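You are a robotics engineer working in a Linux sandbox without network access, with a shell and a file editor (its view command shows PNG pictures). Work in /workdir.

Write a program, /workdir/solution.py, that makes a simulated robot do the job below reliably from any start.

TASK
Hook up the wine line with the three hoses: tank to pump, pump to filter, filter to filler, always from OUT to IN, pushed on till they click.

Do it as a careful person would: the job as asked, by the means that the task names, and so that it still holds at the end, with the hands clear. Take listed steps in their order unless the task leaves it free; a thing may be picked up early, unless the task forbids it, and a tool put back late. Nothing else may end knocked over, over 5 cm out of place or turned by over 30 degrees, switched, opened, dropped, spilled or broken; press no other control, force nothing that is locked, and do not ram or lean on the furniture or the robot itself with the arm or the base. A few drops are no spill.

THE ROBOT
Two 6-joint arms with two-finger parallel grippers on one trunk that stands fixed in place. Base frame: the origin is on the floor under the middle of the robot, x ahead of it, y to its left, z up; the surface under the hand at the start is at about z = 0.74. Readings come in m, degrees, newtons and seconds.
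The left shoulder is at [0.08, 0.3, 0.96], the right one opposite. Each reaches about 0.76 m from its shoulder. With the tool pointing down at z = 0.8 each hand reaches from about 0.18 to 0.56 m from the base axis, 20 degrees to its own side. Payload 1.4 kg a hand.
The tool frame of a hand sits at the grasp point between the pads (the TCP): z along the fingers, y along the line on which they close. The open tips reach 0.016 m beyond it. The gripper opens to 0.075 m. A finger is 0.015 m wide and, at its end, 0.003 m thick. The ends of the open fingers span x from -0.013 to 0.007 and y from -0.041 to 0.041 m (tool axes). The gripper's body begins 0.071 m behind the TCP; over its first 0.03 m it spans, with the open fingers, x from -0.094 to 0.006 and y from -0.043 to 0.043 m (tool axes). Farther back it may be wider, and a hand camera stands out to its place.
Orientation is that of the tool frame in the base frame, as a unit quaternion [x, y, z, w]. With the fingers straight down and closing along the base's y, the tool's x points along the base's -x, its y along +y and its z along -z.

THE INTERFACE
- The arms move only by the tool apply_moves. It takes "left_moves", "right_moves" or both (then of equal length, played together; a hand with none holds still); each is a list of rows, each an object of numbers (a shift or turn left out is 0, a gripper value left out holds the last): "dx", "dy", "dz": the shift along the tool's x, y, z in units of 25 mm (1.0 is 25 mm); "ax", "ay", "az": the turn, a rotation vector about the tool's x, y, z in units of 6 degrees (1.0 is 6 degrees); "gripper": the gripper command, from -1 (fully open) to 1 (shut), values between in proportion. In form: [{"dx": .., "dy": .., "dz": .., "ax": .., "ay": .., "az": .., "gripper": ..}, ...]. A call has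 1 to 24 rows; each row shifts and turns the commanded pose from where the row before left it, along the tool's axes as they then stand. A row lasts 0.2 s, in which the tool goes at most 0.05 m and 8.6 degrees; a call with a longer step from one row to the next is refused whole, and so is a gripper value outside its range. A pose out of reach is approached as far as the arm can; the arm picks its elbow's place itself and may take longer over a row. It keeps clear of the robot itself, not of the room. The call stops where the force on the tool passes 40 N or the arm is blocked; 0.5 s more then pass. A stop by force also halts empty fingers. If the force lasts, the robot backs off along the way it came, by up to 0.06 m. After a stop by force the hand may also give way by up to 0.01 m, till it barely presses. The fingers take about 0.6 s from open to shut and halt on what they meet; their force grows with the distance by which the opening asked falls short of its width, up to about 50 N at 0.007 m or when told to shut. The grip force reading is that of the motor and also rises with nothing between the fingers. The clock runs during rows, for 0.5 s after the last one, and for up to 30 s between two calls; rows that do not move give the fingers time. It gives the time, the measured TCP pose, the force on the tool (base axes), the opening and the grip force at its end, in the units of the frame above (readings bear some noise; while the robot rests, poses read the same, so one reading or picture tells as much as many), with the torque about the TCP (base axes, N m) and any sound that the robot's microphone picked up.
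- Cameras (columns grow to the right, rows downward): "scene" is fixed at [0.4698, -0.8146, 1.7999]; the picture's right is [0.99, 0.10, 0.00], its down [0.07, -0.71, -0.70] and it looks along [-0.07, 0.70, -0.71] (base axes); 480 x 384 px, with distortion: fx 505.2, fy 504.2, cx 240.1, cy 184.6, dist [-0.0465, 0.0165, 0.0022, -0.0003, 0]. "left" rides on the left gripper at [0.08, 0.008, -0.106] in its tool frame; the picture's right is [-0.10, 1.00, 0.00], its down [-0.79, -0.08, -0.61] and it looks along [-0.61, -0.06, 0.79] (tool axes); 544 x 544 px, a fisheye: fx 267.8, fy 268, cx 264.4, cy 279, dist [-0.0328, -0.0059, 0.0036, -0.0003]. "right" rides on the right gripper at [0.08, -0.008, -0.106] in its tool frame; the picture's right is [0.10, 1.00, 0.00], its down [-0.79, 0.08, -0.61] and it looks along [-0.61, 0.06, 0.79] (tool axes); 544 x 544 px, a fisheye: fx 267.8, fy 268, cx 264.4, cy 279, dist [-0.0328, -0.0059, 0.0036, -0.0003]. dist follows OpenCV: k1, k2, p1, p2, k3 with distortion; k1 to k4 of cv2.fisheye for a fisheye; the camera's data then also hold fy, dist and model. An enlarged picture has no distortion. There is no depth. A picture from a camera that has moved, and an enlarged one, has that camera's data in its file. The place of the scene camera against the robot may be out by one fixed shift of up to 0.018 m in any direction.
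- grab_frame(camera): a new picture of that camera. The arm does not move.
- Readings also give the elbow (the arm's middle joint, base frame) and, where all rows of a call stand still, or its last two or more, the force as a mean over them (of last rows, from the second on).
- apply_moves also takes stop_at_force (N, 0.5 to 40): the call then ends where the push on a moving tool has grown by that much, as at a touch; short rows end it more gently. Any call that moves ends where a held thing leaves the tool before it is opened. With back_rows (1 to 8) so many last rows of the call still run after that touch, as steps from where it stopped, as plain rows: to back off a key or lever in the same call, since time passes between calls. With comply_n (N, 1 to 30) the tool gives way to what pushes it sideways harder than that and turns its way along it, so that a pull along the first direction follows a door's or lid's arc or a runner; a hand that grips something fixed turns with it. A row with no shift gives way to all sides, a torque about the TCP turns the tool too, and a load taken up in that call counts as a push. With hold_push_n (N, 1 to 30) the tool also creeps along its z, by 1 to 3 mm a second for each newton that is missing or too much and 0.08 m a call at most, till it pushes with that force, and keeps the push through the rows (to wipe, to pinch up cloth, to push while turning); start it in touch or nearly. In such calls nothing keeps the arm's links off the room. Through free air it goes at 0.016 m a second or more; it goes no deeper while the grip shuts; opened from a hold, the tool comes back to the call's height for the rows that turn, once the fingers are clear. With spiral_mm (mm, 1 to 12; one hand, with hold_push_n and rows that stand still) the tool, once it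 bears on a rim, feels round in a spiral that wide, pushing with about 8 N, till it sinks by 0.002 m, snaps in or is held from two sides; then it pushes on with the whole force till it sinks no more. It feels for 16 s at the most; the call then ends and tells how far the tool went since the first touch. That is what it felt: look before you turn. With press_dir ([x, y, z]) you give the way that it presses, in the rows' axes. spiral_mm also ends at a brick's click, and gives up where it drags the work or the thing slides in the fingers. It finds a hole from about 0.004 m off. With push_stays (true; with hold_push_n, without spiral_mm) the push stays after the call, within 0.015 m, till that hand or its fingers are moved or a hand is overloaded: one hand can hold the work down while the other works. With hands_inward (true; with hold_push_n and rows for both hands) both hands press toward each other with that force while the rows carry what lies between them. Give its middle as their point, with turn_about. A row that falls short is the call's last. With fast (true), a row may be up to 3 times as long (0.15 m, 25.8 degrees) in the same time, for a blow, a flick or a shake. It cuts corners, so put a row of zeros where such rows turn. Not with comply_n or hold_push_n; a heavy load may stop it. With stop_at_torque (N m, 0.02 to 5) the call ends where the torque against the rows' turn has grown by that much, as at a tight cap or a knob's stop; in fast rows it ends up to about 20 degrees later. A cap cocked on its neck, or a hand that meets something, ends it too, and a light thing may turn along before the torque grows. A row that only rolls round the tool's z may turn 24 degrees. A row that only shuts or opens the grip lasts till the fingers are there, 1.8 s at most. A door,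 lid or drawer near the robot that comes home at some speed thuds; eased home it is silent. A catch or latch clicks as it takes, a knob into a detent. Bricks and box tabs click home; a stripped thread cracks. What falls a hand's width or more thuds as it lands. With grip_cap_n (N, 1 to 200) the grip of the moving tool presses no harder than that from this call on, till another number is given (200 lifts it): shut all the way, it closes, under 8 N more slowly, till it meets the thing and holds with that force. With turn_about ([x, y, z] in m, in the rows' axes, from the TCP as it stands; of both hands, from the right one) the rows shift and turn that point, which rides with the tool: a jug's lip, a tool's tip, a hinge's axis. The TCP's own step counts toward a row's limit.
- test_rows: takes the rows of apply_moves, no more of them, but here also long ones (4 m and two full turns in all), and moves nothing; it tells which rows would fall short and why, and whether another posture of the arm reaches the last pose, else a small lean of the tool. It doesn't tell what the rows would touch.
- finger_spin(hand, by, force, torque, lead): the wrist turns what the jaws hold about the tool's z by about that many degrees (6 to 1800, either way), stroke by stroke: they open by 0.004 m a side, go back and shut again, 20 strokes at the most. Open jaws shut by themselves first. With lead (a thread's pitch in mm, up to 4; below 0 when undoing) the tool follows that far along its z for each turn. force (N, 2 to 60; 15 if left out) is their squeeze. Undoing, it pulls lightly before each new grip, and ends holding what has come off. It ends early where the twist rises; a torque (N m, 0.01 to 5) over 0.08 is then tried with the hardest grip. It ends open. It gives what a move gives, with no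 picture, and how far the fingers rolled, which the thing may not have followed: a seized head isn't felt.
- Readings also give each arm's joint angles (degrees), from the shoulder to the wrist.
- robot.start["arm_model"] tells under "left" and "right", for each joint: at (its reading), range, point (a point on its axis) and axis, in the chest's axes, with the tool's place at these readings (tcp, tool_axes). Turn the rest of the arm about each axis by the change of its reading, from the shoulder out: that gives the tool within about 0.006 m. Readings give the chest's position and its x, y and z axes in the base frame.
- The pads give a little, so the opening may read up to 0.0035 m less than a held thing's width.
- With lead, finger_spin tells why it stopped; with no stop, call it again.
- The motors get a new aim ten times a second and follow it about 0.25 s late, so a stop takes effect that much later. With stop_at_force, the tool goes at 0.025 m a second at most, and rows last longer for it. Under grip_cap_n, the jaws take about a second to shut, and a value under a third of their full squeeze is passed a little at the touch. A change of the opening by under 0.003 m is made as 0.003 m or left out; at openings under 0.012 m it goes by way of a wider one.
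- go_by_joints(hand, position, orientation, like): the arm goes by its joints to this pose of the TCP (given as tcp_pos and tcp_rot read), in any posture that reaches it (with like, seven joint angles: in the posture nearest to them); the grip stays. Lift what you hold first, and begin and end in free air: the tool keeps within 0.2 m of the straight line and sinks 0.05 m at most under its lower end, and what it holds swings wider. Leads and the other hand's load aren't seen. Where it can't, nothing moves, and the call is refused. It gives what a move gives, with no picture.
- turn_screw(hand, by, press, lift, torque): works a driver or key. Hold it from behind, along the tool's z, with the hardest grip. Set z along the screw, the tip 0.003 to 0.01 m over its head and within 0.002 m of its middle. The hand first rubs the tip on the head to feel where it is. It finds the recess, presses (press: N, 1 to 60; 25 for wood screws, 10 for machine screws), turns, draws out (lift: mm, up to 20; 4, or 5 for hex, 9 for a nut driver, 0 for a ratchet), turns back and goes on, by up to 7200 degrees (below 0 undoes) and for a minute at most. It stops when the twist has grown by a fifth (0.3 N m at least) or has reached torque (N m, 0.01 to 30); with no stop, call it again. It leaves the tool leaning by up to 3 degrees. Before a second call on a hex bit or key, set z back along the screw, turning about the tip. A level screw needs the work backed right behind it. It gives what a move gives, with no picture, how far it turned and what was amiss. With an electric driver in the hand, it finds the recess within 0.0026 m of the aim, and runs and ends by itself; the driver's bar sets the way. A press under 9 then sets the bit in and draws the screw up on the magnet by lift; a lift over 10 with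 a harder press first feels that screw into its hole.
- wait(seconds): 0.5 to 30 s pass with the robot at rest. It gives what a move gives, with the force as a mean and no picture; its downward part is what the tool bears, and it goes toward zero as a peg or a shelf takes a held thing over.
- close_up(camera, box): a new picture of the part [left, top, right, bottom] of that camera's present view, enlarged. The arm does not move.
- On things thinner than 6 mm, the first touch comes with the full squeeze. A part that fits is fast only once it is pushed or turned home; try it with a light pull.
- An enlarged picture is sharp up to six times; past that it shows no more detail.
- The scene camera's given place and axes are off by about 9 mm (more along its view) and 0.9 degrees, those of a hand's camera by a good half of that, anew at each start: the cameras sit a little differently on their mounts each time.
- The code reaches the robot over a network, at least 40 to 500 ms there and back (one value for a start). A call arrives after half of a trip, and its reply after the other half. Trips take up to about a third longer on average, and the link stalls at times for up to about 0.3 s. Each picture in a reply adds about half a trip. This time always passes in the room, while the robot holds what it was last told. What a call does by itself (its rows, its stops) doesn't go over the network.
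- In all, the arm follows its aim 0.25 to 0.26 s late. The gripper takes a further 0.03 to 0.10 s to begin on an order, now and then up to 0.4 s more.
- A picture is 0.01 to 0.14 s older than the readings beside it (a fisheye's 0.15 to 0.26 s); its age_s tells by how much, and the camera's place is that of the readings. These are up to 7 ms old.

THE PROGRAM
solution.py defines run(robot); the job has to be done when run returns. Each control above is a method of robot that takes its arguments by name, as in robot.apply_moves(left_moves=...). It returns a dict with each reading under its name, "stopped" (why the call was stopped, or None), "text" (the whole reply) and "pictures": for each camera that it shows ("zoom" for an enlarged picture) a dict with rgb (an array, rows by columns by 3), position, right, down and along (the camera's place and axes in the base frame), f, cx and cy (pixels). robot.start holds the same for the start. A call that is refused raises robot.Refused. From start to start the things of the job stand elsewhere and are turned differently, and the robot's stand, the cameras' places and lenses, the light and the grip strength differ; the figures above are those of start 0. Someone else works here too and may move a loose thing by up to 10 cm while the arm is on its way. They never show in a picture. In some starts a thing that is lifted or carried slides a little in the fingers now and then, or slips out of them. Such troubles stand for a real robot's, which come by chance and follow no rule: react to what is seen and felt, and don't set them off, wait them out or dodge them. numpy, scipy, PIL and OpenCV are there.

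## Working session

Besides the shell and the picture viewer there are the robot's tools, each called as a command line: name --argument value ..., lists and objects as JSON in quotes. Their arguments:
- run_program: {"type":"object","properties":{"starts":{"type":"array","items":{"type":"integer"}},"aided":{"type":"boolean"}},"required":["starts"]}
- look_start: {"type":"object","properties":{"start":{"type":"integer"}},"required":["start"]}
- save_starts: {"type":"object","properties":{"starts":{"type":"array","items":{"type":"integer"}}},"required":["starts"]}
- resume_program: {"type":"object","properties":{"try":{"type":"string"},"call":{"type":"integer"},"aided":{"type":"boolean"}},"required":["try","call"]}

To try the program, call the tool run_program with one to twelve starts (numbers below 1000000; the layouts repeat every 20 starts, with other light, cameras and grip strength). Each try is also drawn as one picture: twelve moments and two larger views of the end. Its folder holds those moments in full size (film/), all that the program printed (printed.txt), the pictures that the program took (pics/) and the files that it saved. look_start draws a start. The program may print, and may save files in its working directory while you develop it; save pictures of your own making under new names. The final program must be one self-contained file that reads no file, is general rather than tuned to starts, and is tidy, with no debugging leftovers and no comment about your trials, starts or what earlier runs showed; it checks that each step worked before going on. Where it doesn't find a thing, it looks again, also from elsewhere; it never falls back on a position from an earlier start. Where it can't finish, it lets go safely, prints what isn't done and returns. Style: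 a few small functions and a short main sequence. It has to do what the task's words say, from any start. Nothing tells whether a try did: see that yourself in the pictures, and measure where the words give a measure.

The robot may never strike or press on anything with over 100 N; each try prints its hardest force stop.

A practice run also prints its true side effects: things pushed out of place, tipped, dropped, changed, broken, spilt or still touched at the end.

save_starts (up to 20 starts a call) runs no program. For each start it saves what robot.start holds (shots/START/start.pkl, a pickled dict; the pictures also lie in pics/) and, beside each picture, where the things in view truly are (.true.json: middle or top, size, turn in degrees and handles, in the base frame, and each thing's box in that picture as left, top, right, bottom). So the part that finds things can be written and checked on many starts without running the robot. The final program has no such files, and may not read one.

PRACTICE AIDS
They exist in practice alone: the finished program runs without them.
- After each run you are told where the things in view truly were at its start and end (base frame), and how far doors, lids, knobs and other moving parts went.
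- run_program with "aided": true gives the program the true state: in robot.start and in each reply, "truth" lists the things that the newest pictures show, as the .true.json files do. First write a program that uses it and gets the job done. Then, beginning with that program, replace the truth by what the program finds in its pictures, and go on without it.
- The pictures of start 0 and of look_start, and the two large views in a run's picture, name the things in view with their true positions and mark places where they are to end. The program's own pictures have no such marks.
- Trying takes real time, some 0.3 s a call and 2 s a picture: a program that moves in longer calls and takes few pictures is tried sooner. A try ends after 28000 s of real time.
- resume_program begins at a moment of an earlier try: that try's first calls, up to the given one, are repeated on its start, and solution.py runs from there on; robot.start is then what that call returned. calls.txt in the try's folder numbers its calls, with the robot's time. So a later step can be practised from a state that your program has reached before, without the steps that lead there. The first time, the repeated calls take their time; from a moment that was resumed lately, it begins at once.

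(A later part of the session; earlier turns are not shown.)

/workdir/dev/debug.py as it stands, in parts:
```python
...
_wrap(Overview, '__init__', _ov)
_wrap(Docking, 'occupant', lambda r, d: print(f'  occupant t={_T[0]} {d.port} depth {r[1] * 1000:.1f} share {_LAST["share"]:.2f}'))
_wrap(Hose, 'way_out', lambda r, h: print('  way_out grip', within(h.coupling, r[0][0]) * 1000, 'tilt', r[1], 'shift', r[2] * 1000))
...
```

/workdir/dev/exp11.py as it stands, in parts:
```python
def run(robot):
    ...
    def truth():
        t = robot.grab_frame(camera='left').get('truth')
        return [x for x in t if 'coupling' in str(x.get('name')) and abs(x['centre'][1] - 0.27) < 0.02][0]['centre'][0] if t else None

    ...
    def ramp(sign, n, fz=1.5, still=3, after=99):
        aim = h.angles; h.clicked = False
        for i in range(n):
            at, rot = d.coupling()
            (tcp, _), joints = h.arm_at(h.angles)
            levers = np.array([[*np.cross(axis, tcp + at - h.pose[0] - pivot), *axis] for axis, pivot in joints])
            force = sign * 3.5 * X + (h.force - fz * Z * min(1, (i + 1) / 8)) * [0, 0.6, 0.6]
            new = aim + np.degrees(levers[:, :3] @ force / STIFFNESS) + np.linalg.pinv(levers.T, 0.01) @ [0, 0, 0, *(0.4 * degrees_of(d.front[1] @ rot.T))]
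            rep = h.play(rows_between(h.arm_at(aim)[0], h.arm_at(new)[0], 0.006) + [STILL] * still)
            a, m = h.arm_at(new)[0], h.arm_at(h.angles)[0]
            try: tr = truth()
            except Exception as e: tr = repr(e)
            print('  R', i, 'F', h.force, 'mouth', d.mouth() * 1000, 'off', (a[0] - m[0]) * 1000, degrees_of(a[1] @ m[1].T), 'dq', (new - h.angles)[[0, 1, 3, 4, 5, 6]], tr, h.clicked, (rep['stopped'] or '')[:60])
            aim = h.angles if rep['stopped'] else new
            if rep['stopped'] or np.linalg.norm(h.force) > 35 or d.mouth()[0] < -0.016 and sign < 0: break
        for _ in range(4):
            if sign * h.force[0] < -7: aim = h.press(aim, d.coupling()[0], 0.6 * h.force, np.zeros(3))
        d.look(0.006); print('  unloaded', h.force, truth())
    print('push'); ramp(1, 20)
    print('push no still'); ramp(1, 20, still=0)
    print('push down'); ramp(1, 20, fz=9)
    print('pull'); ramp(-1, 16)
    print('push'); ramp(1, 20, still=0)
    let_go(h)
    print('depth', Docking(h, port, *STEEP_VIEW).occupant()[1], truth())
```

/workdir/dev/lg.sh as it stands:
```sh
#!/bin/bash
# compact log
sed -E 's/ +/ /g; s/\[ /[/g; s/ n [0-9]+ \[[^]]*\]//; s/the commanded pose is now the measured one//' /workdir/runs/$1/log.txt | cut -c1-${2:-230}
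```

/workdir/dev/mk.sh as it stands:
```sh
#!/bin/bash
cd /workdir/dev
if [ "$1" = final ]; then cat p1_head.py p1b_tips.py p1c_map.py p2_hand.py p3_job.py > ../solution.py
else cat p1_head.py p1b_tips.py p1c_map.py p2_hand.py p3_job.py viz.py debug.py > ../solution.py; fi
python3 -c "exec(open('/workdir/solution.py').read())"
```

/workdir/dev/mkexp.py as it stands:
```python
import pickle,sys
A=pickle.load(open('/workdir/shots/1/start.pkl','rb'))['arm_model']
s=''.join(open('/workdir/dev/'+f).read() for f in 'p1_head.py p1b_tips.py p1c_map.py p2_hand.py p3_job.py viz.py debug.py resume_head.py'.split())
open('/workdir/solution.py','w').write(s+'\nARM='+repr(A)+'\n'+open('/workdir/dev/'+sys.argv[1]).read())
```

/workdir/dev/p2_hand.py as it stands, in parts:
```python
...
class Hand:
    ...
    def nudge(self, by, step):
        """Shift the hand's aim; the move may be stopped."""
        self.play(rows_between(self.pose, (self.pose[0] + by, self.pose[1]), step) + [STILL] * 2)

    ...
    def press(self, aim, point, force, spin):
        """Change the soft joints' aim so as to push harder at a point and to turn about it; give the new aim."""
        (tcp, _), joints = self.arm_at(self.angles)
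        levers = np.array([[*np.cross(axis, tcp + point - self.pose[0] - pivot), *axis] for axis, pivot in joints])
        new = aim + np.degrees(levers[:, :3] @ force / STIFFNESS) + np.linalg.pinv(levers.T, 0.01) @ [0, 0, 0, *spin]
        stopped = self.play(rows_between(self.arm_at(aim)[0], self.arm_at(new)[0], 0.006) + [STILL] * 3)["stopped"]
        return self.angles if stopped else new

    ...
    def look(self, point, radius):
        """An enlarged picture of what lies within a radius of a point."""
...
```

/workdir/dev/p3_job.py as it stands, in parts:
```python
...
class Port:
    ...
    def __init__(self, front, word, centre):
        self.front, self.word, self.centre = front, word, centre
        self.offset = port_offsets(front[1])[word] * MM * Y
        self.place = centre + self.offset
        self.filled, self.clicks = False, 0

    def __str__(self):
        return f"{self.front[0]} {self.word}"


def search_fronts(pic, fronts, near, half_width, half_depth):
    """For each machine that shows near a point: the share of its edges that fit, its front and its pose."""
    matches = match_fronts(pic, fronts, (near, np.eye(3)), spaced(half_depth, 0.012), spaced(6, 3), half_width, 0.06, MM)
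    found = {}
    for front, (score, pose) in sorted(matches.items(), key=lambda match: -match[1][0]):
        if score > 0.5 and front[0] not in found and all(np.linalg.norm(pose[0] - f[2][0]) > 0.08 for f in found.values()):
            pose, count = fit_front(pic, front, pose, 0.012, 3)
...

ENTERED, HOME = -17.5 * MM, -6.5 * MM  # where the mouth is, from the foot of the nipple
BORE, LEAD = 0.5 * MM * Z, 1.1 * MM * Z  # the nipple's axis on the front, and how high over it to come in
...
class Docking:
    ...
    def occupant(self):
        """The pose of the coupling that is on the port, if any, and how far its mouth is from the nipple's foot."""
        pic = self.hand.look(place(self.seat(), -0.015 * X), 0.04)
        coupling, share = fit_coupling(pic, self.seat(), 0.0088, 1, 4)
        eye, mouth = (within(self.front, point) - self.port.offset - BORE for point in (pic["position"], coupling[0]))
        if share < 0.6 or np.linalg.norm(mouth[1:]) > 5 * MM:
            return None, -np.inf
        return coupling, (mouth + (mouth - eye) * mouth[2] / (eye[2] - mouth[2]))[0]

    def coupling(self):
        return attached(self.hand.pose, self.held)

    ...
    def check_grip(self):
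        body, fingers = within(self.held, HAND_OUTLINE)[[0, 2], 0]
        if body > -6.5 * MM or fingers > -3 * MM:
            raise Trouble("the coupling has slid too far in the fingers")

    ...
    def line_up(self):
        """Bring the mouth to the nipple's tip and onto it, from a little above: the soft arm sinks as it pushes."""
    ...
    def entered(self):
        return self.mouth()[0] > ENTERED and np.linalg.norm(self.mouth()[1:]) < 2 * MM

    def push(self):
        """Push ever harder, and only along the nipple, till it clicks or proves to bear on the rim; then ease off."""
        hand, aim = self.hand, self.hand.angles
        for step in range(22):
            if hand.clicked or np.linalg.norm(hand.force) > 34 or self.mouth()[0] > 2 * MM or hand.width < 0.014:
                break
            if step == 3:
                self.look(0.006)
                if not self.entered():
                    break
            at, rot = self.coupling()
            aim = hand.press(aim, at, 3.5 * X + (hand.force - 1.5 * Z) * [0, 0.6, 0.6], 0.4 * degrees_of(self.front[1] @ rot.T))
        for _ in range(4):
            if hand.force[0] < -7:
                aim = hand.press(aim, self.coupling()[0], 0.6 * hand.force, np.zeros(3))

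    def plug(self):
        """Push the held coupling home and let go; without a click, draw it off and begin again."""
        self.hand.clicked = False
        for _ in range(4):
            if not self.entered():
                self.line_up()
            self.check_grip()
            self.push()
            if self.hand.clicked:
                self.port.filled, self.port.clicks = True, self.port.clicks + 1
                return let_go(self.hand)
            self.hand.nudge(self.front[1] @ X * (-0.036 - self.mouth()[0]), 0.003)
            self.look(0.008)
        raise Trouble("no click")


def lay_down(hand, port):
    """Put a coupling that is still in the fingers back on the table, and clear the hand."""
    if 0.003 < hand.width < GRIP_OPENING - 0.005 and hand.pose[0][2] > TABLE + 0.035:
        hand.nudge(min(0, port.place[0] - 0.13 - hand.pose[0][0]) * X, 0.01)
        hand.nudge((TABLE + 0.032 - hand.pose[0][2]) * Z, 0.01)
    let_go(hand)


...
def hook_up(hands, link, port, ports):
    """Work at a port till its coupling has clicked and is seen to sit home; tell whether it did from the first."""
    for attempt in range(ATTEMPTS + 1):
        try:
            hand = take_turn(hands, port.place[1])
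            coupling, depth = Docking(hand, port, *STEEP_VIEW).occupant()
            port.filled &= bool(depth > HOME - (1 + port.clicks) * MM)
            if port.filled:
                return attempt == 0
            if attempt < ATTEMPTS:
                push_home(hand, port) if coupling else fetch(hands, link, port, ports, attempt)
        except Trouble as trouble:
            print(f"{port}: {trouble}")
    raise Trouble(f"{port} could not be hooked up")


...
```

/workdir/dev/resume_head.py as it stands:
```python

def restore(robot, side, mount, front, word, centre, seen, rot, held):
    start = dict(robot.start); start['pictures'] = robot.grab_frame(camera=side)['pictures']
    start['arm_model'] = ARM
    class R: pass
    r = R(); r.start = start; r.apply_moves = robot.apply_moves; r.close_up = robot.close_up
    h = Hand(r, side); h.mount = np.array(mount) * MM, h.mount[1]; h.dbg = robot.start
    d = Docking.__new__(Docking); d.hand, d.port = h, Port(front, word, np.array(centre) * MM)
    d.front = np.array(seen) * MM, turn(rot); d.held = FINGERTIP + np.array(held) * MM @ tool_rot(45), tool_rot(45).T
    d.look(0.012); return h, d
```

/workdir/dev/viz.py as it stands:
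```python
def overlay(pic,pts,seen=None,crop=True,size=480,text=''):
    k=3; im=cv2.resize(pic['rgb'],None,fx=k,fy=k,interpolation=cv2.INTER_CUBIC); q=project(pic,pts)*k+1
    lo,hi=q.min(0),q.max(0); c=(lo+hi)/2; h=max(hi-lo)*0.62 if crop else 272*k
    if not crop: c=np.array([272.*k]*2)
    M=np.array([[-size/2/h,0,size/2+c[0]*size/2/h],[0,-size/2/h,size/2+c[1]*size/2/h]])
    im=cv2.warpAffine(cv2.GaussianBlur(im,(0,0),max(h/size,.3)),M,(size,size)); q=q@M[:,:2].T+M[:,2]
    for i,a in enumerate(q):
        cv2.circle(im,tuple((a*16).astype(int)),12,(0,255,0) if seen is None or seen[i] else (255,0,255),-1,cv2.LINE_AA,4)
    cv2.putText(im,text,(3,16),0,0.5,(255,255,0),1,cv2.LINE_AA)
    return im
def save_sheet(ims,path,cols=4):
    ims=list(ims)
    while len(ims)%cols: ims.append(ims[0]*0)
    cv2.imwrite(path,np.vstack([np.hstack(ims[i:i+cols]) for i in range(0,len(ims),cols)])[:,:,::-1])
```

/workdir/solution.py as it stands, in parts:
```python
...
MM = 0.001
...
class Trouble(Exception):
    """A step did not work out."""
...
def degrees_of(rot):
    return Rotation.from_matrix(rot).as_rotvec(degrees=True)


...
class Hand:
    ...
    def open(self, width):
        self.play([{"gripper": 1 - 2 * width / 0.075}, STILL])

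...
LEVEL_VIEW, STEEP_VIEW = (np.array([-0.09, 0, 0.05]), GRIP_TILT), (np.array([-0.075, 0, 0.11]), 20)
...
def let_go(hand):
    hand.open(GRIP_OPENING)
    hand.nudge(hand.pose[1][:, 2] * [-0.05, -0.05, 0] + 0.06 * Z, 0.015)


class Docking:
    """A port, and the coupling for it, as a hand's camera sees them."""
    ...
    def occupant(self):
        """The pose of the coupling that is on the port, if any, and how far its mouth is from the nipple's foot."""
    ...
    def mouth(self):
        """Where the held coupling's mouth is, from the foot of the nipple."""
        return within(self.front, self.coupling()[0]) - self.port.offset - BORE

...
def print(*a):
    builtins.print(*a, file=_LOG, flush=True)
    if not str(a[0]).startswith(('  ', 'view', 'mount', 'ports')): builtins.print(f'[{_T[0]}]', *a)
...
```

resume_program --try "022_start13" --call 132 --aided true

```text
start 13: the program ran to its end; ended at 364 s after 133 calls; force stops 0; side effects: none; picture: runs/024_start13/film.png
truly, at the start (base frame, m): wine hose middle [0.28, 0.11, 0.745]; hose coupling middle [0.343, 0.235, 0.749], turned -64.0 degrees; hose coupling middle [0.417, 0.082, 0.749], turned -64.0 degrees; wine hose middle [0.294, -0.093, 0.745]; hose coupling middle [0.373, 0.023, 0.749], turned -72.0 degrees; hose coupling middle [0.426, -0.139, 0.749], turned -72.0 degrees; wine hose middle [0.253, -0.318, 0.744]; hose coupling middle [0.33, -0.202, 0.749], turned -71.0 degrees; hose coupling middle [0.386, -0.362, 0.749], turned -71.0 degrees
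truly, at the end (base frame, m): wine hose middle [0.346, 0.198, 0.757]; hose coupling middle [0.485, 0.27, 0.79], turned -90.0 degrees; hose coupling middle [0.419, 0.083, 0.749], turned -101.0 degrees; wine hose middle [0.294, -0.093, 0.745]; hose coupling middle [0.373, 0.023, 0.749], turned -72.0 degrees; hose coupling middle [0.426, -0.139, 0.749], turned -72.0 degrees; wine hose middle [0.253, -0.318, 0.744]; hose coupling middle [0.33, -0.202, 0.749], turned -71.0 degrees; hose coupling middle [0.386, -0.362, 0.749], turned -71.0 degrees
[0.0] push
[246.6] push no still
[279.4] push down
[306.1] pull
[333.5] push
[362.0] depth -0.005897203046734557 0.485
```

```bash
cd /workdir; dev/lg.sh 024_start13 200 | grep -v "^ fronts\|^ coupling"
```

```text
 dock t=0.0 mouth [-12.9 -0. -0. ] rot [-0.4 -0.8 0. ] held [22.9 0.4 6.6] [-0. 0. 0.1] 0.84 F [-10.9 0.1 9.2]
 dock t=0.0 mouth [-13. 0.1 -0. ] rot [-0.4 -0.7 0. ] held [23. 0.4 6.5] [-0. 0. 0.1] 0.84 F [-10.9 0.1 9.2]
push
 R 0 F [-14.9 -0.5 4.8] mouth [-10.9 0.1 1.8] off [24. -0.9 19.5] [-0.3 -6.9 0.6] dq [0.1 -0.4 -0.2 -6.2 0.8 0.3] 0.479 False 
 R 1 F [-13.8 0.2 -0.4] mouth [-9.5 -0.7 3.3] off [39.2 -2.1 34. ] [-1. -11.3 0.8] dq [-0. -0.6 -0.5 -10.2 0.6 0.4] 0.479 False 
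 R 2 F [-18.2 2.4 0.4] mouth [-8.6 -0.4 3.5] off [47.5 -1.7 42.9] [-1. -13.9 1. ] dq [-0. -0.7 -0.7 -12.5 0.9 0.5] 0.48 False 
 R 3 F [-16.1 -2. -1.8] mouth [-7.7 0.8 4.8] off [56.5 2.4 52.2] [-0. -16.5 2. ] dq [-0. -0.7 -1.1 -14.6 2.4 0.2] 0.48 False 
 R 4 F [-21.8 -0.7 -2.6] mouth [-6.9 0.1 5.2] off [61.4 -2. 58.5] [-1. -18.1 1.3] dq [0.1 -0.8 -1.4 -15.9 1.4 0.3] 0.48 False 
 R 5 F [-23.2 1. -3.2] mouth [-6.6 -0.7 5.6] off [65.8 -3. 63. ] [-1.4 -19.7 1.1] dq [0. -0.7 -1.2 -17.8 1.1 0.3] 0.48 False 
 R 6 F [-24.1 -0.6 1.2] mouth [-5.9 0.2 5.4] off [69.1 -0.8 66.9] [-0.9 -21. 1.6] dq [-0. -0.7 -1.2 -19.1 1.8 0.2] 0.481 False 
 R 7 F [-25.4 1.4 -3. ] mouth [-4.3 -0.7 6.4] off [75.6 -1.6 77.7] [-1.4 -23.7 1.5] dq [-0.1 -0.9 -1.3 -21.5 1.6 0.2] 0.482 False 
 ! t=246.6 left stopped=stopped in row 4 (left hand): the arm was blocked;  heard=snap F=[5.4, -0.7, -3.3]
 R 8 F [5.4 -0.7 -3.3] mouth [-7.7 -0.1 1.6] off [82.1 1.3 85. ] [-0.8 -25.9 2.3] dq [-0.1 -1.1 -1.3 -23.5 2.6 0.1] 0.485 True stopped in row 4 (left hand): the arm was blocked; the comma
 dock t=246.6 mouth [-7.2 -0. -0. ] rot [-0. 0.8 0. ] held [22.9 0.2 6.7] [-0. 0.1 0. ] 0.84 F [5.4 -0.7 -3.3]
 unloaded [5.4 -0.7 -3.3] 0.485
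push no still
 R 0 F [-1.5 1.1 -0.9] mouth [-6.4 -1.4 0.5] off [6.7 -0.6 4.8] [-0.3 -1.6 0.1] dq [-0.1 -0.1 -0.3 -1.3 -0.1 0.1] 0.484 False 
 R 1 F [-2.8 0.9 -0.3] mouth [-5.8 -0.8 0.8] off [16. 0.2 11.6] [0.1 -4. 0.4] dq [0. -0.1 -0.6 -3.3 0.6 -0.1] 0.485 False 
 R 2 F [-8.4 -0.5 -2.5] mouth [-4.9 0.5 1.5] off [25. 1.7 18.9] [0.4 -6.5 0.7] dq [-0. -0.2 -0.8 -5.5 1.2 -0.2] 0.485 False 
 R 3 F [-10.4 0.1 -3.7] mouth [-4.4 0.3 2. ] off [30.7 0.3 23.4] [-0. -8.2 0.5] dq [-0.1 -0.1 -0.8 -7.2 0.8 -0.2] 0.485 False 
 R 4 F [-12.5 -0.7 -0.8] mouth [-4.2 0.2 1.9] off [34.9 0.5 26.6] [-0.1 -9.2 0.5] dq [-0.1 -0.1 -1. -8.1 0.8 -0.3] 0.485 False 
 R 5 F [-18. 0. 0.] mouth [-3.1 -0. 2.4] off [42.2 -0.9 33.9] [-0.3 -11.6 0.5] dq [-0. -0.2 -1. -10.4 0.8 -0.2] 0.485 False 
 R 6 F [-18.5 0.7 2.7] mouth [-2.7 -0.1 2.9] off [49.7 -1.4 41.6] [-0.5 -14. 0.6] dq [-0. -0.2 -1.1 -12.6 0.9 -0.2] 0.485 False 
 R 7 F [-18.4 -1.3 0.5] mouth [-1.7 -0.1 3.7] off [60.3 -0.1 54. ] [-0.4 -17.3 1.1] dq [-0.1 -0.3 -1.5 -15.5 1.5 -0.3] 0.485 False 
 R 8 F [-25.1 0.2 2.4] mouth [-0.9 -0.5 3.8] off [67.4 -3.1 63.5] [-1.1 -20. 0.7] dq [-0. -0.5 -1.5 -18. 0.9 -0.1] 0.485 False 
 R 9 F [-22.8 -0.5 2.4] mouth [-0.1 -0.3 4.7] off [76.8 -2.7 76.7] [-1.2 -23.4 1. ] dq [-0. -0.6 -1.8 -21.1 1.2 -0.2] 0.485 False 
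 R 10 F [-6.9 0.1 2.6] mouth [-5.6 -0.7 0.3] off [91. -3.9 93.8] [-1.6 -28.3 1.1] dq [-0. -0.7 -2.1 -25.6 1.4 -0.1] 0.485 False 
 R 11 F [-5.3 0.2 -0.1] mouth [-4.5 -0.9 1.5] off [97.5 -3.5 108.2] [-1.7 -31.9 1.4] dq [0. -0.8 -2.1 -29.1 1.8 -0.2] 0.485 False 
 R 12 F [-11.4 0.8 -0.1] mouth [-3.9 -1.4 1.7] off [101.5 -1.8 118.4] [-1.9 -34.1 1.7] dq [-0.2 -0.8 -2.3 -31.1 1.8 -0.3] 0.485 False 
 R 13 F [-18.3 -1.6 -0.3] mouth [-3. 0.2 2.4] off [105.6 -1.3 128.5] [-1.6 -36.4 1.9] dq [-0.1 -0.8 -2.5 -33.1 2.4 -0.5] 0.485 False 
 R 14 F [-25. 2.2 5.2] mouth [-2.4 -0.8 2.3] off [108.8 -4. 138.7] [-2.4 -38.6 1.3] dq [-0.1 -1. -2.6 -35.1 1.5 -0.4] 0.485 False 
 R 15 F [-27.4 -0.2 5.7] mouth [-1.1 0.3 3.2] off [114.9 1.3 159.5] [-1.7 -43.2 2.5] dq [-0.3 -1.3 -2.9 -39.1 2.9 -0.9] 0.485 False 
 ! t=279.4 left stopped=stopped in row 4 (left hand): the arm was blocked;  heard=None F=[1.0, -1.5, -0.3]
 R 16 F [1. -1.5 -0.3] mouth [-6.7 0.1 -0.4] off [125.4 1.8 184. ] [-2. -49.6 3. ] dq [-0.3 -1.3 -3. -45.4 3.3 -0.9] 0.485 False stopped in row 4 (left hand): the arm was blocked; the comma
 dock t=279.4 mouth [-6.4 -0. -0. ] rot [-0.1 -0.1 0.3] held [23.3 0.1 7.6] [-0. -1.5 0.1] 0.8 F [1. -1.5 -0.3]
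 unloaded [1. -1.5 -0.3] 0.485
push down
 R 0 F [-8.1 1.1 1.1] mouth [-5.5 -2.1 0.6] off [9.4 -2.1 7. ] [-0.8 -2. -0.3] dq [-0.1 -0.1 -0.6 -1.3 -0.8 0.1] 0.485 False 
 R 1 F [-12.8 0.8 2.9] mouth [-4.5 -1. 1. ] off [18.8 -1.4 13.6] [-0.4 -4.6 0. ] dq [-0. -0.2 -0.7 -3.7 -0. -0. ] 0.485 False 
 R 2 F [-13.5 -1.8 -1.5] mouth [-3.5 0.5 1.8] off [29. -0.8 21.6] [-0. -7.4 0.3] dq [0.1 -0.2 -1. -6.2 0.7 -0.2] 0.485 False 
 R 3 F [-17.5 0.5 3.1] mouth [-3.7 -0.9 1.7] off [31.9 -4. 23.5] [-0.9 -8.2 -0.3] dq [0.1 -0.2 -1. -7.1 -0.3 -0. ] 0.485 False 
 R 4 F [-15.2 0.8 5.1] mouth [-3.3 -0.4 1.8] off [38.5 -3.2 28.9] [-0.5 -10.3 -0. ] dq [0.1 -0.1 -0.9 -9.3 0.3 -0.2] 0.485 False 
 R 5 F [-17.8 -1.4 6.5] mouth [-2.6 0.1 2. ] off [47. -2. 37.] [-0.3 -12.9 0.2] dq [0.1 -0.3 -1. -11.6 0.8 -0.4] 0.485 False 
 R 6 F [-22.8 -0.8 4.1] mouth [-1.8 -0.3 2.8] off [54.7 -5. 44.7] [-0.9 -15.2 -0.2] dq [0.2 -0.2 -1.3 -13.8 0.3 -0.3] 0.485 False 
 R 7 F [-25.7 0.8 5.8] mouth [-1.5 -0.9 2.9] off [58.2 -7. 48.4] [-1.2 -16.3 -0.5] dq [0.2 -0.2 -1.4 -14.8 -0.1 -0.3] 0.485 False 
 R 8 F [-28.1 0.8 3.8] mouth [-0.9 -0.8 3.2] off [64.2 -5.3 54.2] [-0.9 -18.2 -0.2] dq [0.2 -0.1 -1.5 -16.6 0.5 -0.6] 0.485 False 
 R 9 F [-26. 0.1 8.2] mouth [-0.8 -0.5 2.9] off [67.2 -3.5 57.4] [-0.5 -19.1 0.1] dq [0.1 -0.1 -1.6 -17.4 0.9 -0.8] 0.485 False 
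 ! t=306.1 left stopped=stopped in row 6 (left hand): the arm was blocked;  heard=None F=[-0.7, 0.4, 2.2]
 R 10 F [-0.7 0.4 2.2] mouth [-6.4 -0.1 -0.1] off [80.7 -2.9 69.6] [-0.5 -23.7 0.2] dq [-0. -0.1 -1.4 -22.2 1.1 -1. ] 0.485 False stopped in row 6 (left hand): the arm was blocked; the comma
 dock t=306.1 mouth [-6.4 -0. -0.1] rot [-0.2 0.3 0.2] held [23.1 0.4 7.5] [0. -2.8 -0. ] 0.87 F [-0.7 0.4 2.2]
 unloaded [-0.7 0.4 2.2] 0.485
pull
 R 0 F [-1.3 -0.5 4.4] mouth [-6.6 0.5 -0.7] off [-9.8 0.5 -5. ] [0.4 2.7 -0.1] dq [0.1 0. -0.1 2.8 0.1 -0.1] 0.485 False 
 R 1 F [0. 0.3 1.5] mouth [-7.2 -0.6 -0.9] off [-15.4 1. -7.4] [0.2 4. -0.2] dq [-0. -0.1 0. 4.1 -0.3 -0.1] 0.485 False 
 R 2 F [8.5 -0.8 -2.4] mouth [-8. -0.4 -1.4] off [-27.1 2.1 -13.2] [0.6 7.2 -0.3] dq [-0. 0.1 -0.1 7.2 -0.2 -0.3] 0.485 False 
 R 3 F [11.3 0.5 -0.5] mouth [-10.6 -2.3 -3.3] off [-43.5 2.2 -19.9] [0.5 11.2 -0.3] dq [-0. 0.3 -0. 10.9 -0.6 -0. ] 0.485 False 
 R 4 F [11.7 -0.4 1. ] mouth [-13.4 0.1 -5.5] off [-57.4 2.6 -24.1] [0.9 14.4 -0.5] dq [0.2 0.4 0.2 13.8 -0.6 -0.1] 0.485 False 
 R 5 F [11.5 -0.4 0.2] mouth [-14.5 -1. -6.4] off [-70.8 3.2 -28.2] [0.8 17. -0.6] dq [0.1 0.5 0.8 15.7 -0.8 -0. ] 0.485 False 
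 R 6 F [13.7 -1.4 3.3] mouth [-16. -1.3 -7.5] off [-86.4 3.3 -31.8] [0.9 20.6 -0.7] dq [0.3 0.5 1. 19. -1.1 0.1] 0.484 False 
 R 7 F [19.2 0.8 6.7] mouth [-17. -1.8 -8.4] off [-96. 1.5 -33.5] [0.4 22.7 -0.8] dq [0.4 0.6 1.2 20.9 -1.7 0.4] 0.484 False 
 dock t=333.5 mouth [-8.8 0. 0.2] rot [-0.1 -0.7 0.1] held [22.7 0.2 7.4] [0. -2.5 -0.1] 0.76 F [2.3 -0.8 0.2]
 unloaded [2.3 -0.8 0.2] 0.483
push
 R 0 F [-2.9 0.1 1.6] mouth [-8.1 -0.9 0.5] off [12. -1.6 7.8] [-0.6 -3.1 -0.1] dq [-0.1 -0.1 -0.2 -2.8 -0.4 0.1] 0.483 False 
 R 1 F [-5.3 0.7 -0.5] mouth [-7.3 -1.3 1.4] off [25.3 -2. 17.7] [-0.9 -6.7 0.1] dq [-0.1 -0.2 -0.5 -6.1 -0.2 0.1] 0.483 False 
 R 2 F [-2.5 -0.3 0.8] mouth [-6.3 -0. 2.1] off [34.3 -1.1 25. ] [-0.6 -9.1 0.3] dq [-0.1 -0.2 -0.7 -8.3 0.3 -0. ] 0.483 False 
 R 3 F [-18. 0.8 2.4] mouth [-5.5 0.2 2.2] off [44.3 -2.5 34.3] [-0.9 -12.5 0.3] dq [-0.1 -0.4 -0.5 -11.6 0.3 0. ] 0.483 False 
 R 4 F [-13.3 -1.3 2.8] mouth [-4.6 0.4 3.1] off [56.1 -1.4 46.5] [-0.9 -16. 0.5] dq [-0.2 -0.5 -0.8 -14.7 0.5 -0.2] 0.483 False 
 R 5 F [-21.5 0.4 0.6] mouth [-3.4 -0.1 4.1] off [67.7 -3.8 59.9] [-1.9 -19.7 0.3] dq [-0.3 -0.7 -1.1 -18.1 -0.2 0.1] 0.483 False 
 R 6 F [-15.8 0.4 1.5] mouth [-2.3 -0.2 4.6] off [74.9 -3.2 70.5] [-1.7 -22.3 0.6] dq [-0.3 -0.9 -1.3 -20.2 0.3 0.1] 0.484 False 
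 R 7 F [-25.3 0.7 -3.2] mouth [-0.4 -0.3 5.5] off [82.3 -2. 81.1] [-1.7 -25.2 0.9] dq [-0.4 -1. -1.4 -22.9 0.7 0. ] 0.485 False 
 R 8 F [-30.9 0.6 2.2] mouth [0. -0.1 5.4] off [85.4 -0.1 85.5] [-1.4 -26.2 1.2] dq [-0.5 -1. -1.5 -23.7 1.1 -0.2] 0.485 False 
 ! t=353.3 left stopped=stopped in row 3 (left hand): the arm was blocked;  heard=None F=[1.5, -0.5, -0.6]
 R 9 F [1.5 -0.5 -0.6] mouth [-6.3 0.2 1.2] off [100.5 1.5 101.7] [-1.1 -31.5 1.8] dq [-0.5 -1. -1.7 -28.8 2. -0.4] 0.485 False stopped in row 3 (left hand): the arm was blocked; the comma
 dock t=353.3 mouth [-6.3 -0.1 -0.1] rot [-0.1 0.6 0.1] held [23. 0.2 8.1] [0. -3.2 -0.1] 0.85 F [1.5 -0.5 -0.6]
 unloaded [1.5 -0.5 -0.6] 0.485
 occupant t=362.0 TANK OUT depth -5.9 share 0.92
depth -0.005897203046734557 0.485
```

```bash
cd /workdir; python3 - <<'EOF'
s=open('dev/exp11.py').read()
a=s.index("    print('push'); ramp(1, 20)")
s=s[:a]+'''    ramp(1, 20, fz=9)
    for fz in (4, 14):
        print('pull'); ramp(-1, 22, fz=0)
        print('push', fz); ramp(1, 22, fz=fz)
    let_go(h)
    print('depth', Docking(h, port, *STEEP_VIEW).occupant()[1], truth())
'''
s=s.replace("or d.mouth()[0] < -0.016 and sign < 0","or tr <= 0.4805 and sign < 0").replace("> 35","> 37").replace("(i + 1) / 8","(i + 1) / 7")
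s=s.replace("'dq', (new - h.angles)[[0, 1, 3, 4, 5, 6]], ","")
open('dev/exp12.py','w').write(s)
EOF
python3 dev/mkexp.py exp12.py; cd /tmp; python3 -c "exec(open('/workdir/solution.py').read())"
```

```text
(no output)
```

resume_program --try "022_start13" --call 132 --aided true

```text
start 13: the program crashed; ended at 288 s after 59 calls; force stops 0; side effects: wl hose0 a is still touched; picture: runs/025_start13/film.png
truly, at the start (base frame, m): wine hose middle [0.28, 0.11, 0.745]; hose coupling middle [0.343, 0.235, 0.749], turned -64.0 degrees; hose coupling middle [0.417, 0.082, 0.749], turned -64.0 degrees; wine hose middle [0.294, -0.093, 0.745]; hose coupling middle [0.373, 0.023, 0.749], turned -72.0 degrees; hose coupling middle [0.426, -0.139, 0.749], turned -72.0 degrees; wine hose middle [0.253, -0.318, 0.744]; hose coupling middle [0.33, -0.202, 0.749], turned -71.0 degrees; hose coupling middle [0.386, -0.362, 0.749], turned -71.0 degrees
truly, at the end (base frame, m): wine hose middle [0.301, 0.182, 0.745]; hose coupling middle [0.404, 0.272, 0.749], turned -90.0 degrees; hose coupling middle [0.419, 0.085, 0.749], turned -98.0 degrees; wine hose middle [0.294, -0.093, 0.745]; hose coupling middle [0.373, 0.023, 0.749], turned -72.0 degrees; hose coupling middle [0.426, -0.139, 0.749], turned -72.0 degrees; wine hose middle [0.253, -0.318, 0.744]; hose coupling middle [0.33, -0.202, 0.749], turned -71.0 degrees; hose coupling middle [0.386, -0.362, 0.749], turned -71.0 degrees
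[257.1] pull
Traceback (most recent call last):
  File "solution.py", line 1140, in run
    print('pull'); ramp(-1, 22, fz=0)
                   ~~~~^^^^^^^^^^^^^^
  File "solution.py", line 1137, in ramp
    d.look(0.006); print('  unloaded', h.force, truth())
    ~~~~~~^^^^^^^
  File "solution.py", line 1038, in new
    r = old(*a, **k); after(r, *a, **k); return r
  File "solution.py", line 871, in look
    self.held = seen_from(hand.pose, see_coupling(pic, self.coupling(), (0.006, 0.012), 1, 8))
                                     ~~~~~~~~~~~~^^^^^^^^^^^^^^^^^^^^^^^^^^^^^^^^^^^^^^^^^^^^
  File "solution.py", line 786, in see_coupling
    raise Trouble("the coupling is not where it was")
<run_path>.Trouble: the coupling is not where it was
```

```bash
cd /workdir; dev/lg.sh 025_start13 150 | grep -v "^ fronts\|^ coupling"
```

```text
 dock t=0.0 mouth [-12.8 0.1 -0. ] rot [-0.5 -0.8 0. ] held [23.4 0.1 6.4] [-0. -0. -0.] 0.82 F [-11.5 -0.5 9.3]
 dock t=0.0 mouth [-12.8 0. -0. ] rot [-0.5 -0.8 0.1] held [23.1 0.2 6.5] [-0. -0. 0.] 0.81 F [-11.5 -0.5 9.3]
 R 0 F [-13.7 -0.6 3.4] mouth [-10.8 -0.1 1.8] off [22.2 -2.5 17.5] [-0.4 -6.2 0.4] 0.479 False 
 R 1 F [-15.6 1. 2.6] mouth [-9.8 -1.5 2.6] off [33.6 -2.2 28.2] [-0.8 -9.5 0.8] 0.479 False 
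 R 2 F [-18.6 2.5 2. ] mouth [-8.9 -0.6 3.1] off [41. -0.9 35.3] [-0.7 -11.7 0.9] 0.48 False 
 R 3 F [-16.6 -2.1 1.3] mouth [-8. 0.6 3.4] off [46.4 3.5 40.4] [0.3 -13.1 1.8] 0.48 False 
 R 4 F [-22.1 -0.7 2.7] mouth [-7.4 0.1 3.7] off [49.7 -0.9 43.2] [-0.8 -14.2 1. ] 0.48 False 
 R 5 F [-22.2 0.8 2.5] mouth [-7. -0.4 3.8] off [52.5 -2.5 45.6] [-1.2 -15.2 0.6] 0.481 False 
 R 6 F [-25.5 -0.6 5.8] mouth [-6.8 0.2 3.7] off [53.9 -0.7 46.6] [-0.7 -15.6 1. ] 0.481 False 
 R 7 F [-26.3 0.9 4.9] mouth [-6.3 -0.4 4. ] off [58.9 -1.9 52.2] [-1. -17.3 0.9] 0.481 False 
 ! t=245.9 left stopped=None heard=snap F=[-21.9, 0.1, 0.5]
 R 8 F [-21.9 0.1 0.5] mouth [-3. -0.2 4.6] off [60.1 -0.5 56.6] [-0.7 -18.1 1.2] 0.484 True 
 R 9 F [-23.5 0. 2.4] mouth [-2. -0.1 4.7] off [58.7 -0.1 54.4] [-0.6 -17.3 1.2] 0.485 True 
 R 10 F [-29.3 -0.8 5.2] mouth [-1.9 -0.1 4.3] off [59.7 -0. 54.7] [-0.6 -17.4 1.1] 0.485 True 
 R 11 F [-31.4 0.9 8.7] mouth [-1.4 -0.5 4.2] off [63.5 -2.2 59. ] [-0.9 -19. 0.8] 0.485 True 
 R 12 F [-29.8 -0.6 7.6] mouth [-1. -0.3 4.9] off [71.8 0.1 69.8] [-0.5 -21.9 1.3] 0.485 True 
 ! t=257.1 left stopped=stopped in row 6 (left hand): the arm was blocked;  heard=None F=[1.0, -1.6, 0.2]
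 R 13 F [1. -1.6 0.2] mouth [-6.6 -0.1 0.9] off [84.4 -1.4 82.1] [-0.9 -26.3 1.4] 0.485 True stopped in row 6 (left hand): the arm was blocked; the co
 dock t=257.1 mouth [-6.3 -0. -0. ] rot [-0.2 -0.1 0.2] held [23.5 0.4 7.6] [-0. -1.9 0.2] 0.79 F [1. -1.6 0.2]
 unloaded [1. -1.6 0.2] 0.485
pull
 R 0 F [2. 0.4 1.2] mouth [-7.1 -2.6 -0.5] off [-11.9 -0.7 -6.8] [-0.5 3.5 -0.3] 0.485 False 
 R 1 F [0.4 0.2 2.2] mouth [-7.7 -2.3 -1.1] off [-22.3 0.4 -11.7] [-0.1 5.8 -0.2] 0.485 False 
 R 2 F [1. 1.7 3.4] mouth [-8.6 -2.2 -1.8] off [-30.9 0.9 -15.5] [0.2 7.8 -0.4] 0.485 False 
 R 3 F [5.1 -0.4 1.4] mouth [-9.6 -0.6 -2.6] off [-37.9 3.7 -18.6] [1.2 9.4 -0.1] 0.485 False 
 R 4 F [10.2 -0.6 -0.8] mouth [-10.5 -1.2 -3. ] off [-48.4 3.9 -22.2] [1.1 12.2 -0.3] 0.485 False 
 R 5 F [11. -1.2 3. ] mouth [-13.8 -0.9 -5.9] off [-60.8 3.4 -25.7] [1. 15.2 -0.4] 0.485 False 
 R 6 F [13.5 1.1 2.2] mouth [-14.5 -1.9 -6.3] off [-68.7 1.7 -27.8] [0.4 16.7 -0.8] 0.485 False 
 R 7 F [11.6 0.6 6.2] mouth [-15.4 -1.7 -7.2] off [-78.9 4.3 -30.6] [0.7 19. -0.5] 0.485 False 
 R 8 F [13.7 -0.8 1.7] mouth [-15.6 -0.8 -7. ] off [-81.8 5.6 -31.1] [1.2 19.6 -0.4] 0.484 False 
 R 9 F [17.1 -0.1 3.7] mouth [-18.1 -1.3 -7.7] off [-90.6 4.4 -32.8] [0.6 21.9 -0.6] 0.482 False 
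 R 10 F [18.8 -1.5 4. ] mouth [-19.1 -0.9 -8. ] off [-97.8 3.9 -34.2] [0.8 23.4 -0.7] 0.482 False 
 ! t=286.4 left stopped=None heard=pop F=[3.5, 1.5, 2.2]
 R 11 F [3.5 1.5 2.2] mouth [-91.8 5. -49.9] off [-33.9 -0.4 -5.4] [-0.4 8. -0. ] 0.405 False 
```

```bash
cd /workdir; python3 - <<'EOF'
p='/workdir/dev/p2_hand.py'; s=open(p).read()
s=s.replace('''        """Change the soft joints' aim so as to push harder at a point and to turn about it; give the new aim."""''',
'''        """Change the soft joints' aim so as to push harder at a point and to turn about it.

        Gives the new aim, or None where the arm could push no more and has gone slack.
        """''')
s=s.replace("return self.angles if stopped else new","return None if stopped else new")
open(p,'w').write(s)

p='/workdir/dev/p3_job.py'; s=open(p).read()
s=s.replace("self.filled, self.clicks = False, 0","self.filled, self.clicked, self.pushes = False, False, 0")
s=s.replace("ENTERED, HOME = -17.5 * MM, -6.5 * MM","ENTERED, HOME = -17.5 * MM, -6 * MM")
a=s.index('    def push(self):'); b=s.index('def lay_down')
s=s[:a]+'''    def push(self):
        """Push ever harder, till a little past the click, and ease off; False where it only bore on the rim."""
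        hand, aim, on, past_click = self.hand, self.hand.angles, True, 0
        for step in range(22):
            at, rot = self.coupling()
            down = max(1.5, -0.45 * hand.force[0] - 3)  # spares the wrist at a hard push
            aim = hand.press(aim, at, 3.5 * X + (hand.force - down * Z) * [0, 0.6, 0.6],
                             0.4 * degrees_of(self.front[1] @ rot.T))
            past_click += hand.clicked
            if step == 2:
                self.look(0.006)
                on = hand.clicked or self.entered()
            if aim is None or not on or past_click > 2 or np.linalg.norm(hand.force) > 35 or self.mouth()[0] > 3 * MM:
                break
        for _ in range(4):
            if aim is not None and hand.force[0] < -7:
                aim = hand.press(aim, self.coupling()[0], 0.6 * hand.force, np.zeros(3))
        return on

    def plug(self):
        """Push the held coupling home and let go."""
        self.hand.clicked = False
        for _ in range(4):
            if not self.entered():
                self.line_up()
            self.check_grip()
            if self.push():
                self.port.clicked |= self.hand.clicked
                self.port.pushes += 1
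                return let_go(self.hand)
            self.hand.nudge(self.front[1] @ X * (-0.036 - self.mouth()[0]), 0.003)
            self.look(0.008)
        raise Trouble("the coupling does not find the nipple")


'''+s[b:]
s=s.replace('''            port.filled &= bool(depth > HOME - (1 + port.clicks) * MM)
            if port.filled:
''','''            if port.check(depth):
''')
s=s.replace('''    def __str__(self):
        return f"{self.front[0]} {self.word}"
''','''    def __str__(self):
        return f"{self.front[0]} {self.word}"

    def check(self, short):
        """Whether the port is done, given how far short of home a coupling is seen on it."""
        if short > 0.02:
            self.clicked, self.pushes = False, 0
        self.filled = self.clicked + (self.pushes > 1) > max(0, short / MM - 0.5)
        return self.filled
''')
s=s.replace("coupling, depth = Docking(hand, port, *STEEP_VIEW).occupant()","coupling, short = Docking(hand, port, *STEEP_VIEW).occupant()").replace("port.check(depth)","port.check(short)")
s=s.replace('''and how far its mouth is from the nipple's foot."""
        pic''','''and how far short of home it is."""
        pic''').replace('''            return None, -np.inf
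        return coupling, (mouth + (mouth - eye) * mouth[2] / (eye[2] - mouth[2]))[0]''','''            return None, np.inf
        return coupling, HOME - (mouth + (mouth - eye) * mouth[2] / (eye[2] - mouth[2]))[0]''')
open(p,'w').write(s)
p='/workdir/dev/debug.py'; s=open(p).read()
s=s.replace("{d.port} depth {r[1] * 1000:.1f}","{d.port} short {r[1] * 1000:.1f}")
open(p,'w').write(s)
EOF
sed -i 's/depth -inf/short inf/' dev/lg.sh; dev/mk.sh; grep -n "def check" -A8 solution.py | head -12
```

```text
646:    def check(self, short):
647-        """Whether the port is done, given how far short of home a coupling is seen on it."""
648-        if short > 0.02:
649-            self.clicked, self.pushes = False, 0
650-        self.filled = self.clicked + (self.pushes > 1) > max(0, short / MM - 0.5)
651-        return self.filled
652-
653-
654-def search_fronts(pic, fronts, near, half_width, half_depth):
--
889:    def check_grip(self):
890-        body, fingers = within(self.held, HAND_OUTLINE)[[0, 2], 0]
```

run_program --starts '[2,6,8,10,12,14]'

```text
start 2: the program ran to its end; ended at 757 s after 495 calls; force stops 0; side effects: none; picture: runs/026_start2/film.png
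truly, at the start (base frame, m): wine hose middle [0.316, 0.308, 0.747]; hose coupling middle [0.39, 0.426, 0.749], turned -68.0 degrees; hose coupling middle [0.45, 0.27, 0.75], turned -70.0 degrees; wine hose middle [0.369, 0.186, 0.745]; hose coupling middle [0.508, 0.197, 0.749], turned -123.0 degrees; hose coupling middle [0.416, 0.054, 0.749], turned -122.0 degrees; wine hose middle [0.341, -0.097, 0.745]; hose coupling middle [0.481, -0.086, 0.749], turned -123.0 degrees; hose coupling middle [0.389, -0.229, 0.749], turned -123.0 degrees
truly, at the end (base frame, m): wine hose middle [0.434, 0.301, 0.769]; hose coupling middle [0.535, 0.42, 0.79], turned -90.0 degrees; hose coupling middle [0.535, 0.182, 0.79], turned -90.0 degrees; wine hose middle [0.432, 0.141, 0.765]; hose coupling middle [0.535, 0.248, 0.79], turned -90.0 degrees; hose coupling middle [0.535, 0.028, 0.79], turned -91.0 degrees; wine hose middle [0.427, -0.125, 0.766]; hose coupling middle [0.535, -0.038, 0.79], turned -89.0 degrees; hose coupling middle [0.535, -0.21, 0.79], turned -89.0 degrees
[259.1] PUMP IN: the fingers do not get round the coupling
[753.2] The line is hooked up.
[757.0] real 949

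start 6: the program ran to its end; ended at 807 s after 531 calls; force stops 0; side effects: none; picture: runs/026_start6/film.png
truly, at the start (base frame, m): wine hose middle [0.284, 0.198, 0.744]; hose coupling middle [0.392, 0.286, 0.749], turned -88.0 degrees; hose coupling middle [0.398, 0.117, 0.749], turned -88.0 degrees; wine hose middle [0.346, 0.102, 0.747]; hose coupling middle [0.487, 0.125, 0.749], turned -117.0 degrees; hose coupling middle [0.402, -0.024, 0.749], turned -117.0 degrees; wine hose middle [0.429, -0.181, 0.745]; hose coupling middle [0.497, -0.058, 0.749], turned -66.0 degrees; hose coupling middle [0.565, -0.214, 0.749], turned -66.0 degrees
truly, at the end (base frame, m): wine hose middle [0.435, 0.201, 0.765]; hose coupling middle [0.535, 0.32, 0.79], turned -90.0 degrees; hose coupling middle [0.535, 0.082, 0.79], turned -91.0 degrees; wine hose middle [0.432, 0.04, 0.765]; hose coupling middle [0.535, 0.148, 0.79], turned -90.0 degrees; hose coupling middle [0.535, -0.072, 0.79], turned -90.0 degrees; wine hose middle [0.427, -0.223, 0.766]; hose coupling middle [0.535, -0.138, 0.79], turned -90.0 degrees; hose coupling middle [0.535, -0.31, 0.79], turned -90.0 degrees
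[468.1] FILTER OUT: no coupling for it in sight
[480.1] FILTER OUT: no coupling for it in sight
[803.5] The line is hooked up.
[807.0] real 1012

start 8: the program ran to its end; ended at 791 s after 485 calls; force stops 0; side effects: none; picture: runs/026_start8/film.png
truly, at the start (base frame, m): wine hose middle [0.258, 0.138, 0.745]; hose coupling middle [0.358, 0.235, 0.749], turned -83.0 degrees; hose coupling middle [0.379, 0.066, 0.749], turned -83.0 degrees; wine hose middle [0.317, -0.01, 0.745]; hose coupling middle [0.463, 0.017, 0.749], turned -122.0 degrees; hose coupling middle [0.374, -0.128, 0.749], turned -122.0 degrees; wine hose middle [0.311, -0.367, 0.745]; hose coupling middle [0.354, -0.234, 0.749], turned -55.0 degrees; hose coupling middle [0.452, -0.373, 0.749], turned -55.0 degrees
truly, at the end (base frame, m): wine hose middle [0.385, 0.102, 0.765]; hose coupling middle [0.485, 0.22, 0.79], turned -90.0 degrees; hose coupling middle [0.485, -0.018, 0.79], turned -90.0 degrees; wine hose middle [0.382, -0.072, 0.767]; hose coupling middle [0.485, 0.048, 0.79], turned -89.0 degrees; hose coupling middle [0.485, -0.172, 0.79], turned -90.0 degrees; wine hose middle [0.376, -0.323, 0.766]; hose coupling middle [0.484, -0.238, 0.79], turned -89.0 degrees; hose coupling middle [0.485, -0.41, 0.79], turned -90.0 degrees
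[229.7] PUMP IN: the coupling is not where it was
[788.5] The line is hooked up.
[791.1] real 998

start 10: the program ran to its end; ended at 861 s after 503 calls; force stops 0; side effects: none; picture: runs/026_start10/film.png
truly, at the start (base frame, m): wine hose middle [0.376, 0.166, 0.745]; hose coupling middle [0.455, 0.282, 0.749], turned -71.0 degrees; hose coupling middle [0.509, 0.121, 0.749], turned -71.0 degrees; wine hose middle [0.272, -0.073, 0.745]; hose coupling middle [0.349, 0.042, 0.749], turned -71.0 degrees; hose coupling middle [0.407, -0.118, 0.749], turned -71.0 degrees; wine hose middle [0.248, -0.237, 0.744]; hose coupling middle [0.371, -0.167, 0.749], turned -95.0 degrees; hose coupling middle [0.347, -0.334, 0.749], turned -98.0 degrees
truly, at the end (base frame, m): wine hose middle [0.387, 0.104, 0.769]; hose coupling middle [0.485, 0.22, 0.79], turned -90.0 degrees; hose coupling middle [0.485, -0.018, 0.79], turned -91.0 degrees; wine hose middle [0.382, -0.062, 0.766]; hose coupling middle [0.485, 0.048, 0.79], turned -90.0 degrees; hose coupling middle [0.485, -0.172, 0.79], turned -90.0 degrees; wine hose middle [0.377, -0.323, 0.767]; hose coupling middle [0.484, -0.238, 0.79], turned -89.0 degrees; hose coupling middle [0.485, -0.41, 0.79], turned -90.0 degrees
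[423.4] PUMP OUT: the hose is not where it was
[857.8] The line is hooked up.
[860.9] real 1058

start 12: the program ran to its end; ended at 708 s after 486 calls; force stops 0; side effects: none; picture: runs/026_start12/film.png
truly, at the start (base frame, m): wine hose middle [0.353, 0.333, 0.745]; hose coupling middle [0.45, 0.434, 0.749], turned -81.0 degrees; hose coupling middle [0.477, 0.267, 0.749], turned -81.0 degrees; wine hose middle [0.36, 0.048, 0.745]; hose coupling middle [0.498, 0.067, 0.749], turned -119.0 degrees; hose coupling middle [0.415, -0.081, 0.749], turned -119.0 degrees; wine hose middle [0.291, -0.203, 0.745]; hose coupling middle [0.418, -0.145, 0.749], turned -103.0 degrees; hose coupling middle [0.381, -0.311, 0.749], turned -103.0 degrees
truly, at the end (base frame, m): wine hose middle [0.385, 0.252, 0.765]; hose coupling middle [0.485, 0.37, 0.79], turned -90.0 degrees; hose coupling middle [0.485, 0.132, 0.79], turned -90.0 degrees; wine hose middle [0.382, 0.089, 0.767]; hose coupling middle [0.485, 0.198, 0.79], turned -90.0 degrees; hose coupling middle [0.485, -0.022, 0.79], turned -89.0 degrees; wine hose middle [0.377, -0.174, 0.766]; hose coupling middle [0.485, -0.088, 0.79], turned -89.0 degrees; hose coupling middle [0.485, -0.26, 0.79], turned -89.0 degrees
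[704.4] The line is hooked up.
[707.7] real 884

start 14: the program ran to its end; ended at 855 s after 522 calls; force stops 0; side effects: none; picture: runs/026_start14/film.png
truly, at the start (base frame, m): wine hose middle [0.42, 0.328, 0.745]; hose coupling middle [0.554, 0.367, 0.749], turned -111.0 degrees; hose coupling middle [0.493, 0.208, 0.749], turned -111.0 degrees; wine hose middle [0.375, 0.009, 0.745]; hose coupling middle [0.515, 0.013, 0.749], turned -126.0 degrees; hose coupling middle [0.416, -0.125, 0.749], turned -126.0 degrees; wine hose middle [0.276, -0.295, 0.743]; hose coupling middle [0.378, -0.2, 0.749], turned -84.0 degrees; hose coupling middle [0.396, -0.367, 0.749], turned -84.0 degrees
truly, at the end (base frame, m): wine hose middle [0.435, 0.152, 0.767]; hose coupling middle [0.535, 0.27, 0.79], turned -89.0 degrees; hose coupling middle [0.533, 0.032, 0.791], turned -92.0 degrees; wine hose middle [0.365, -0.009, 0.745]; hose coupling middle [0.507, -0.005, 0.749], turned -121.0 degrees; hose coupling middle [0.416, -0.126, 0.749], turned -114.0 degrees; wine hose middle [0.276, -0.295, 0.743]; hose coupling middle [0.378, -0.2, 0.749], turned -84.0 degrees; hose coupling middle [0.396, -0.367, 0.749], turned -84.0 degrees
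[850.8] Not done: PUMP OUT could not be hooked up. Open ports: ['PUMP OUT', 'FILTER IN', 'FILTER OUT', 'FILLER IN']
[854.9] real 1118
```

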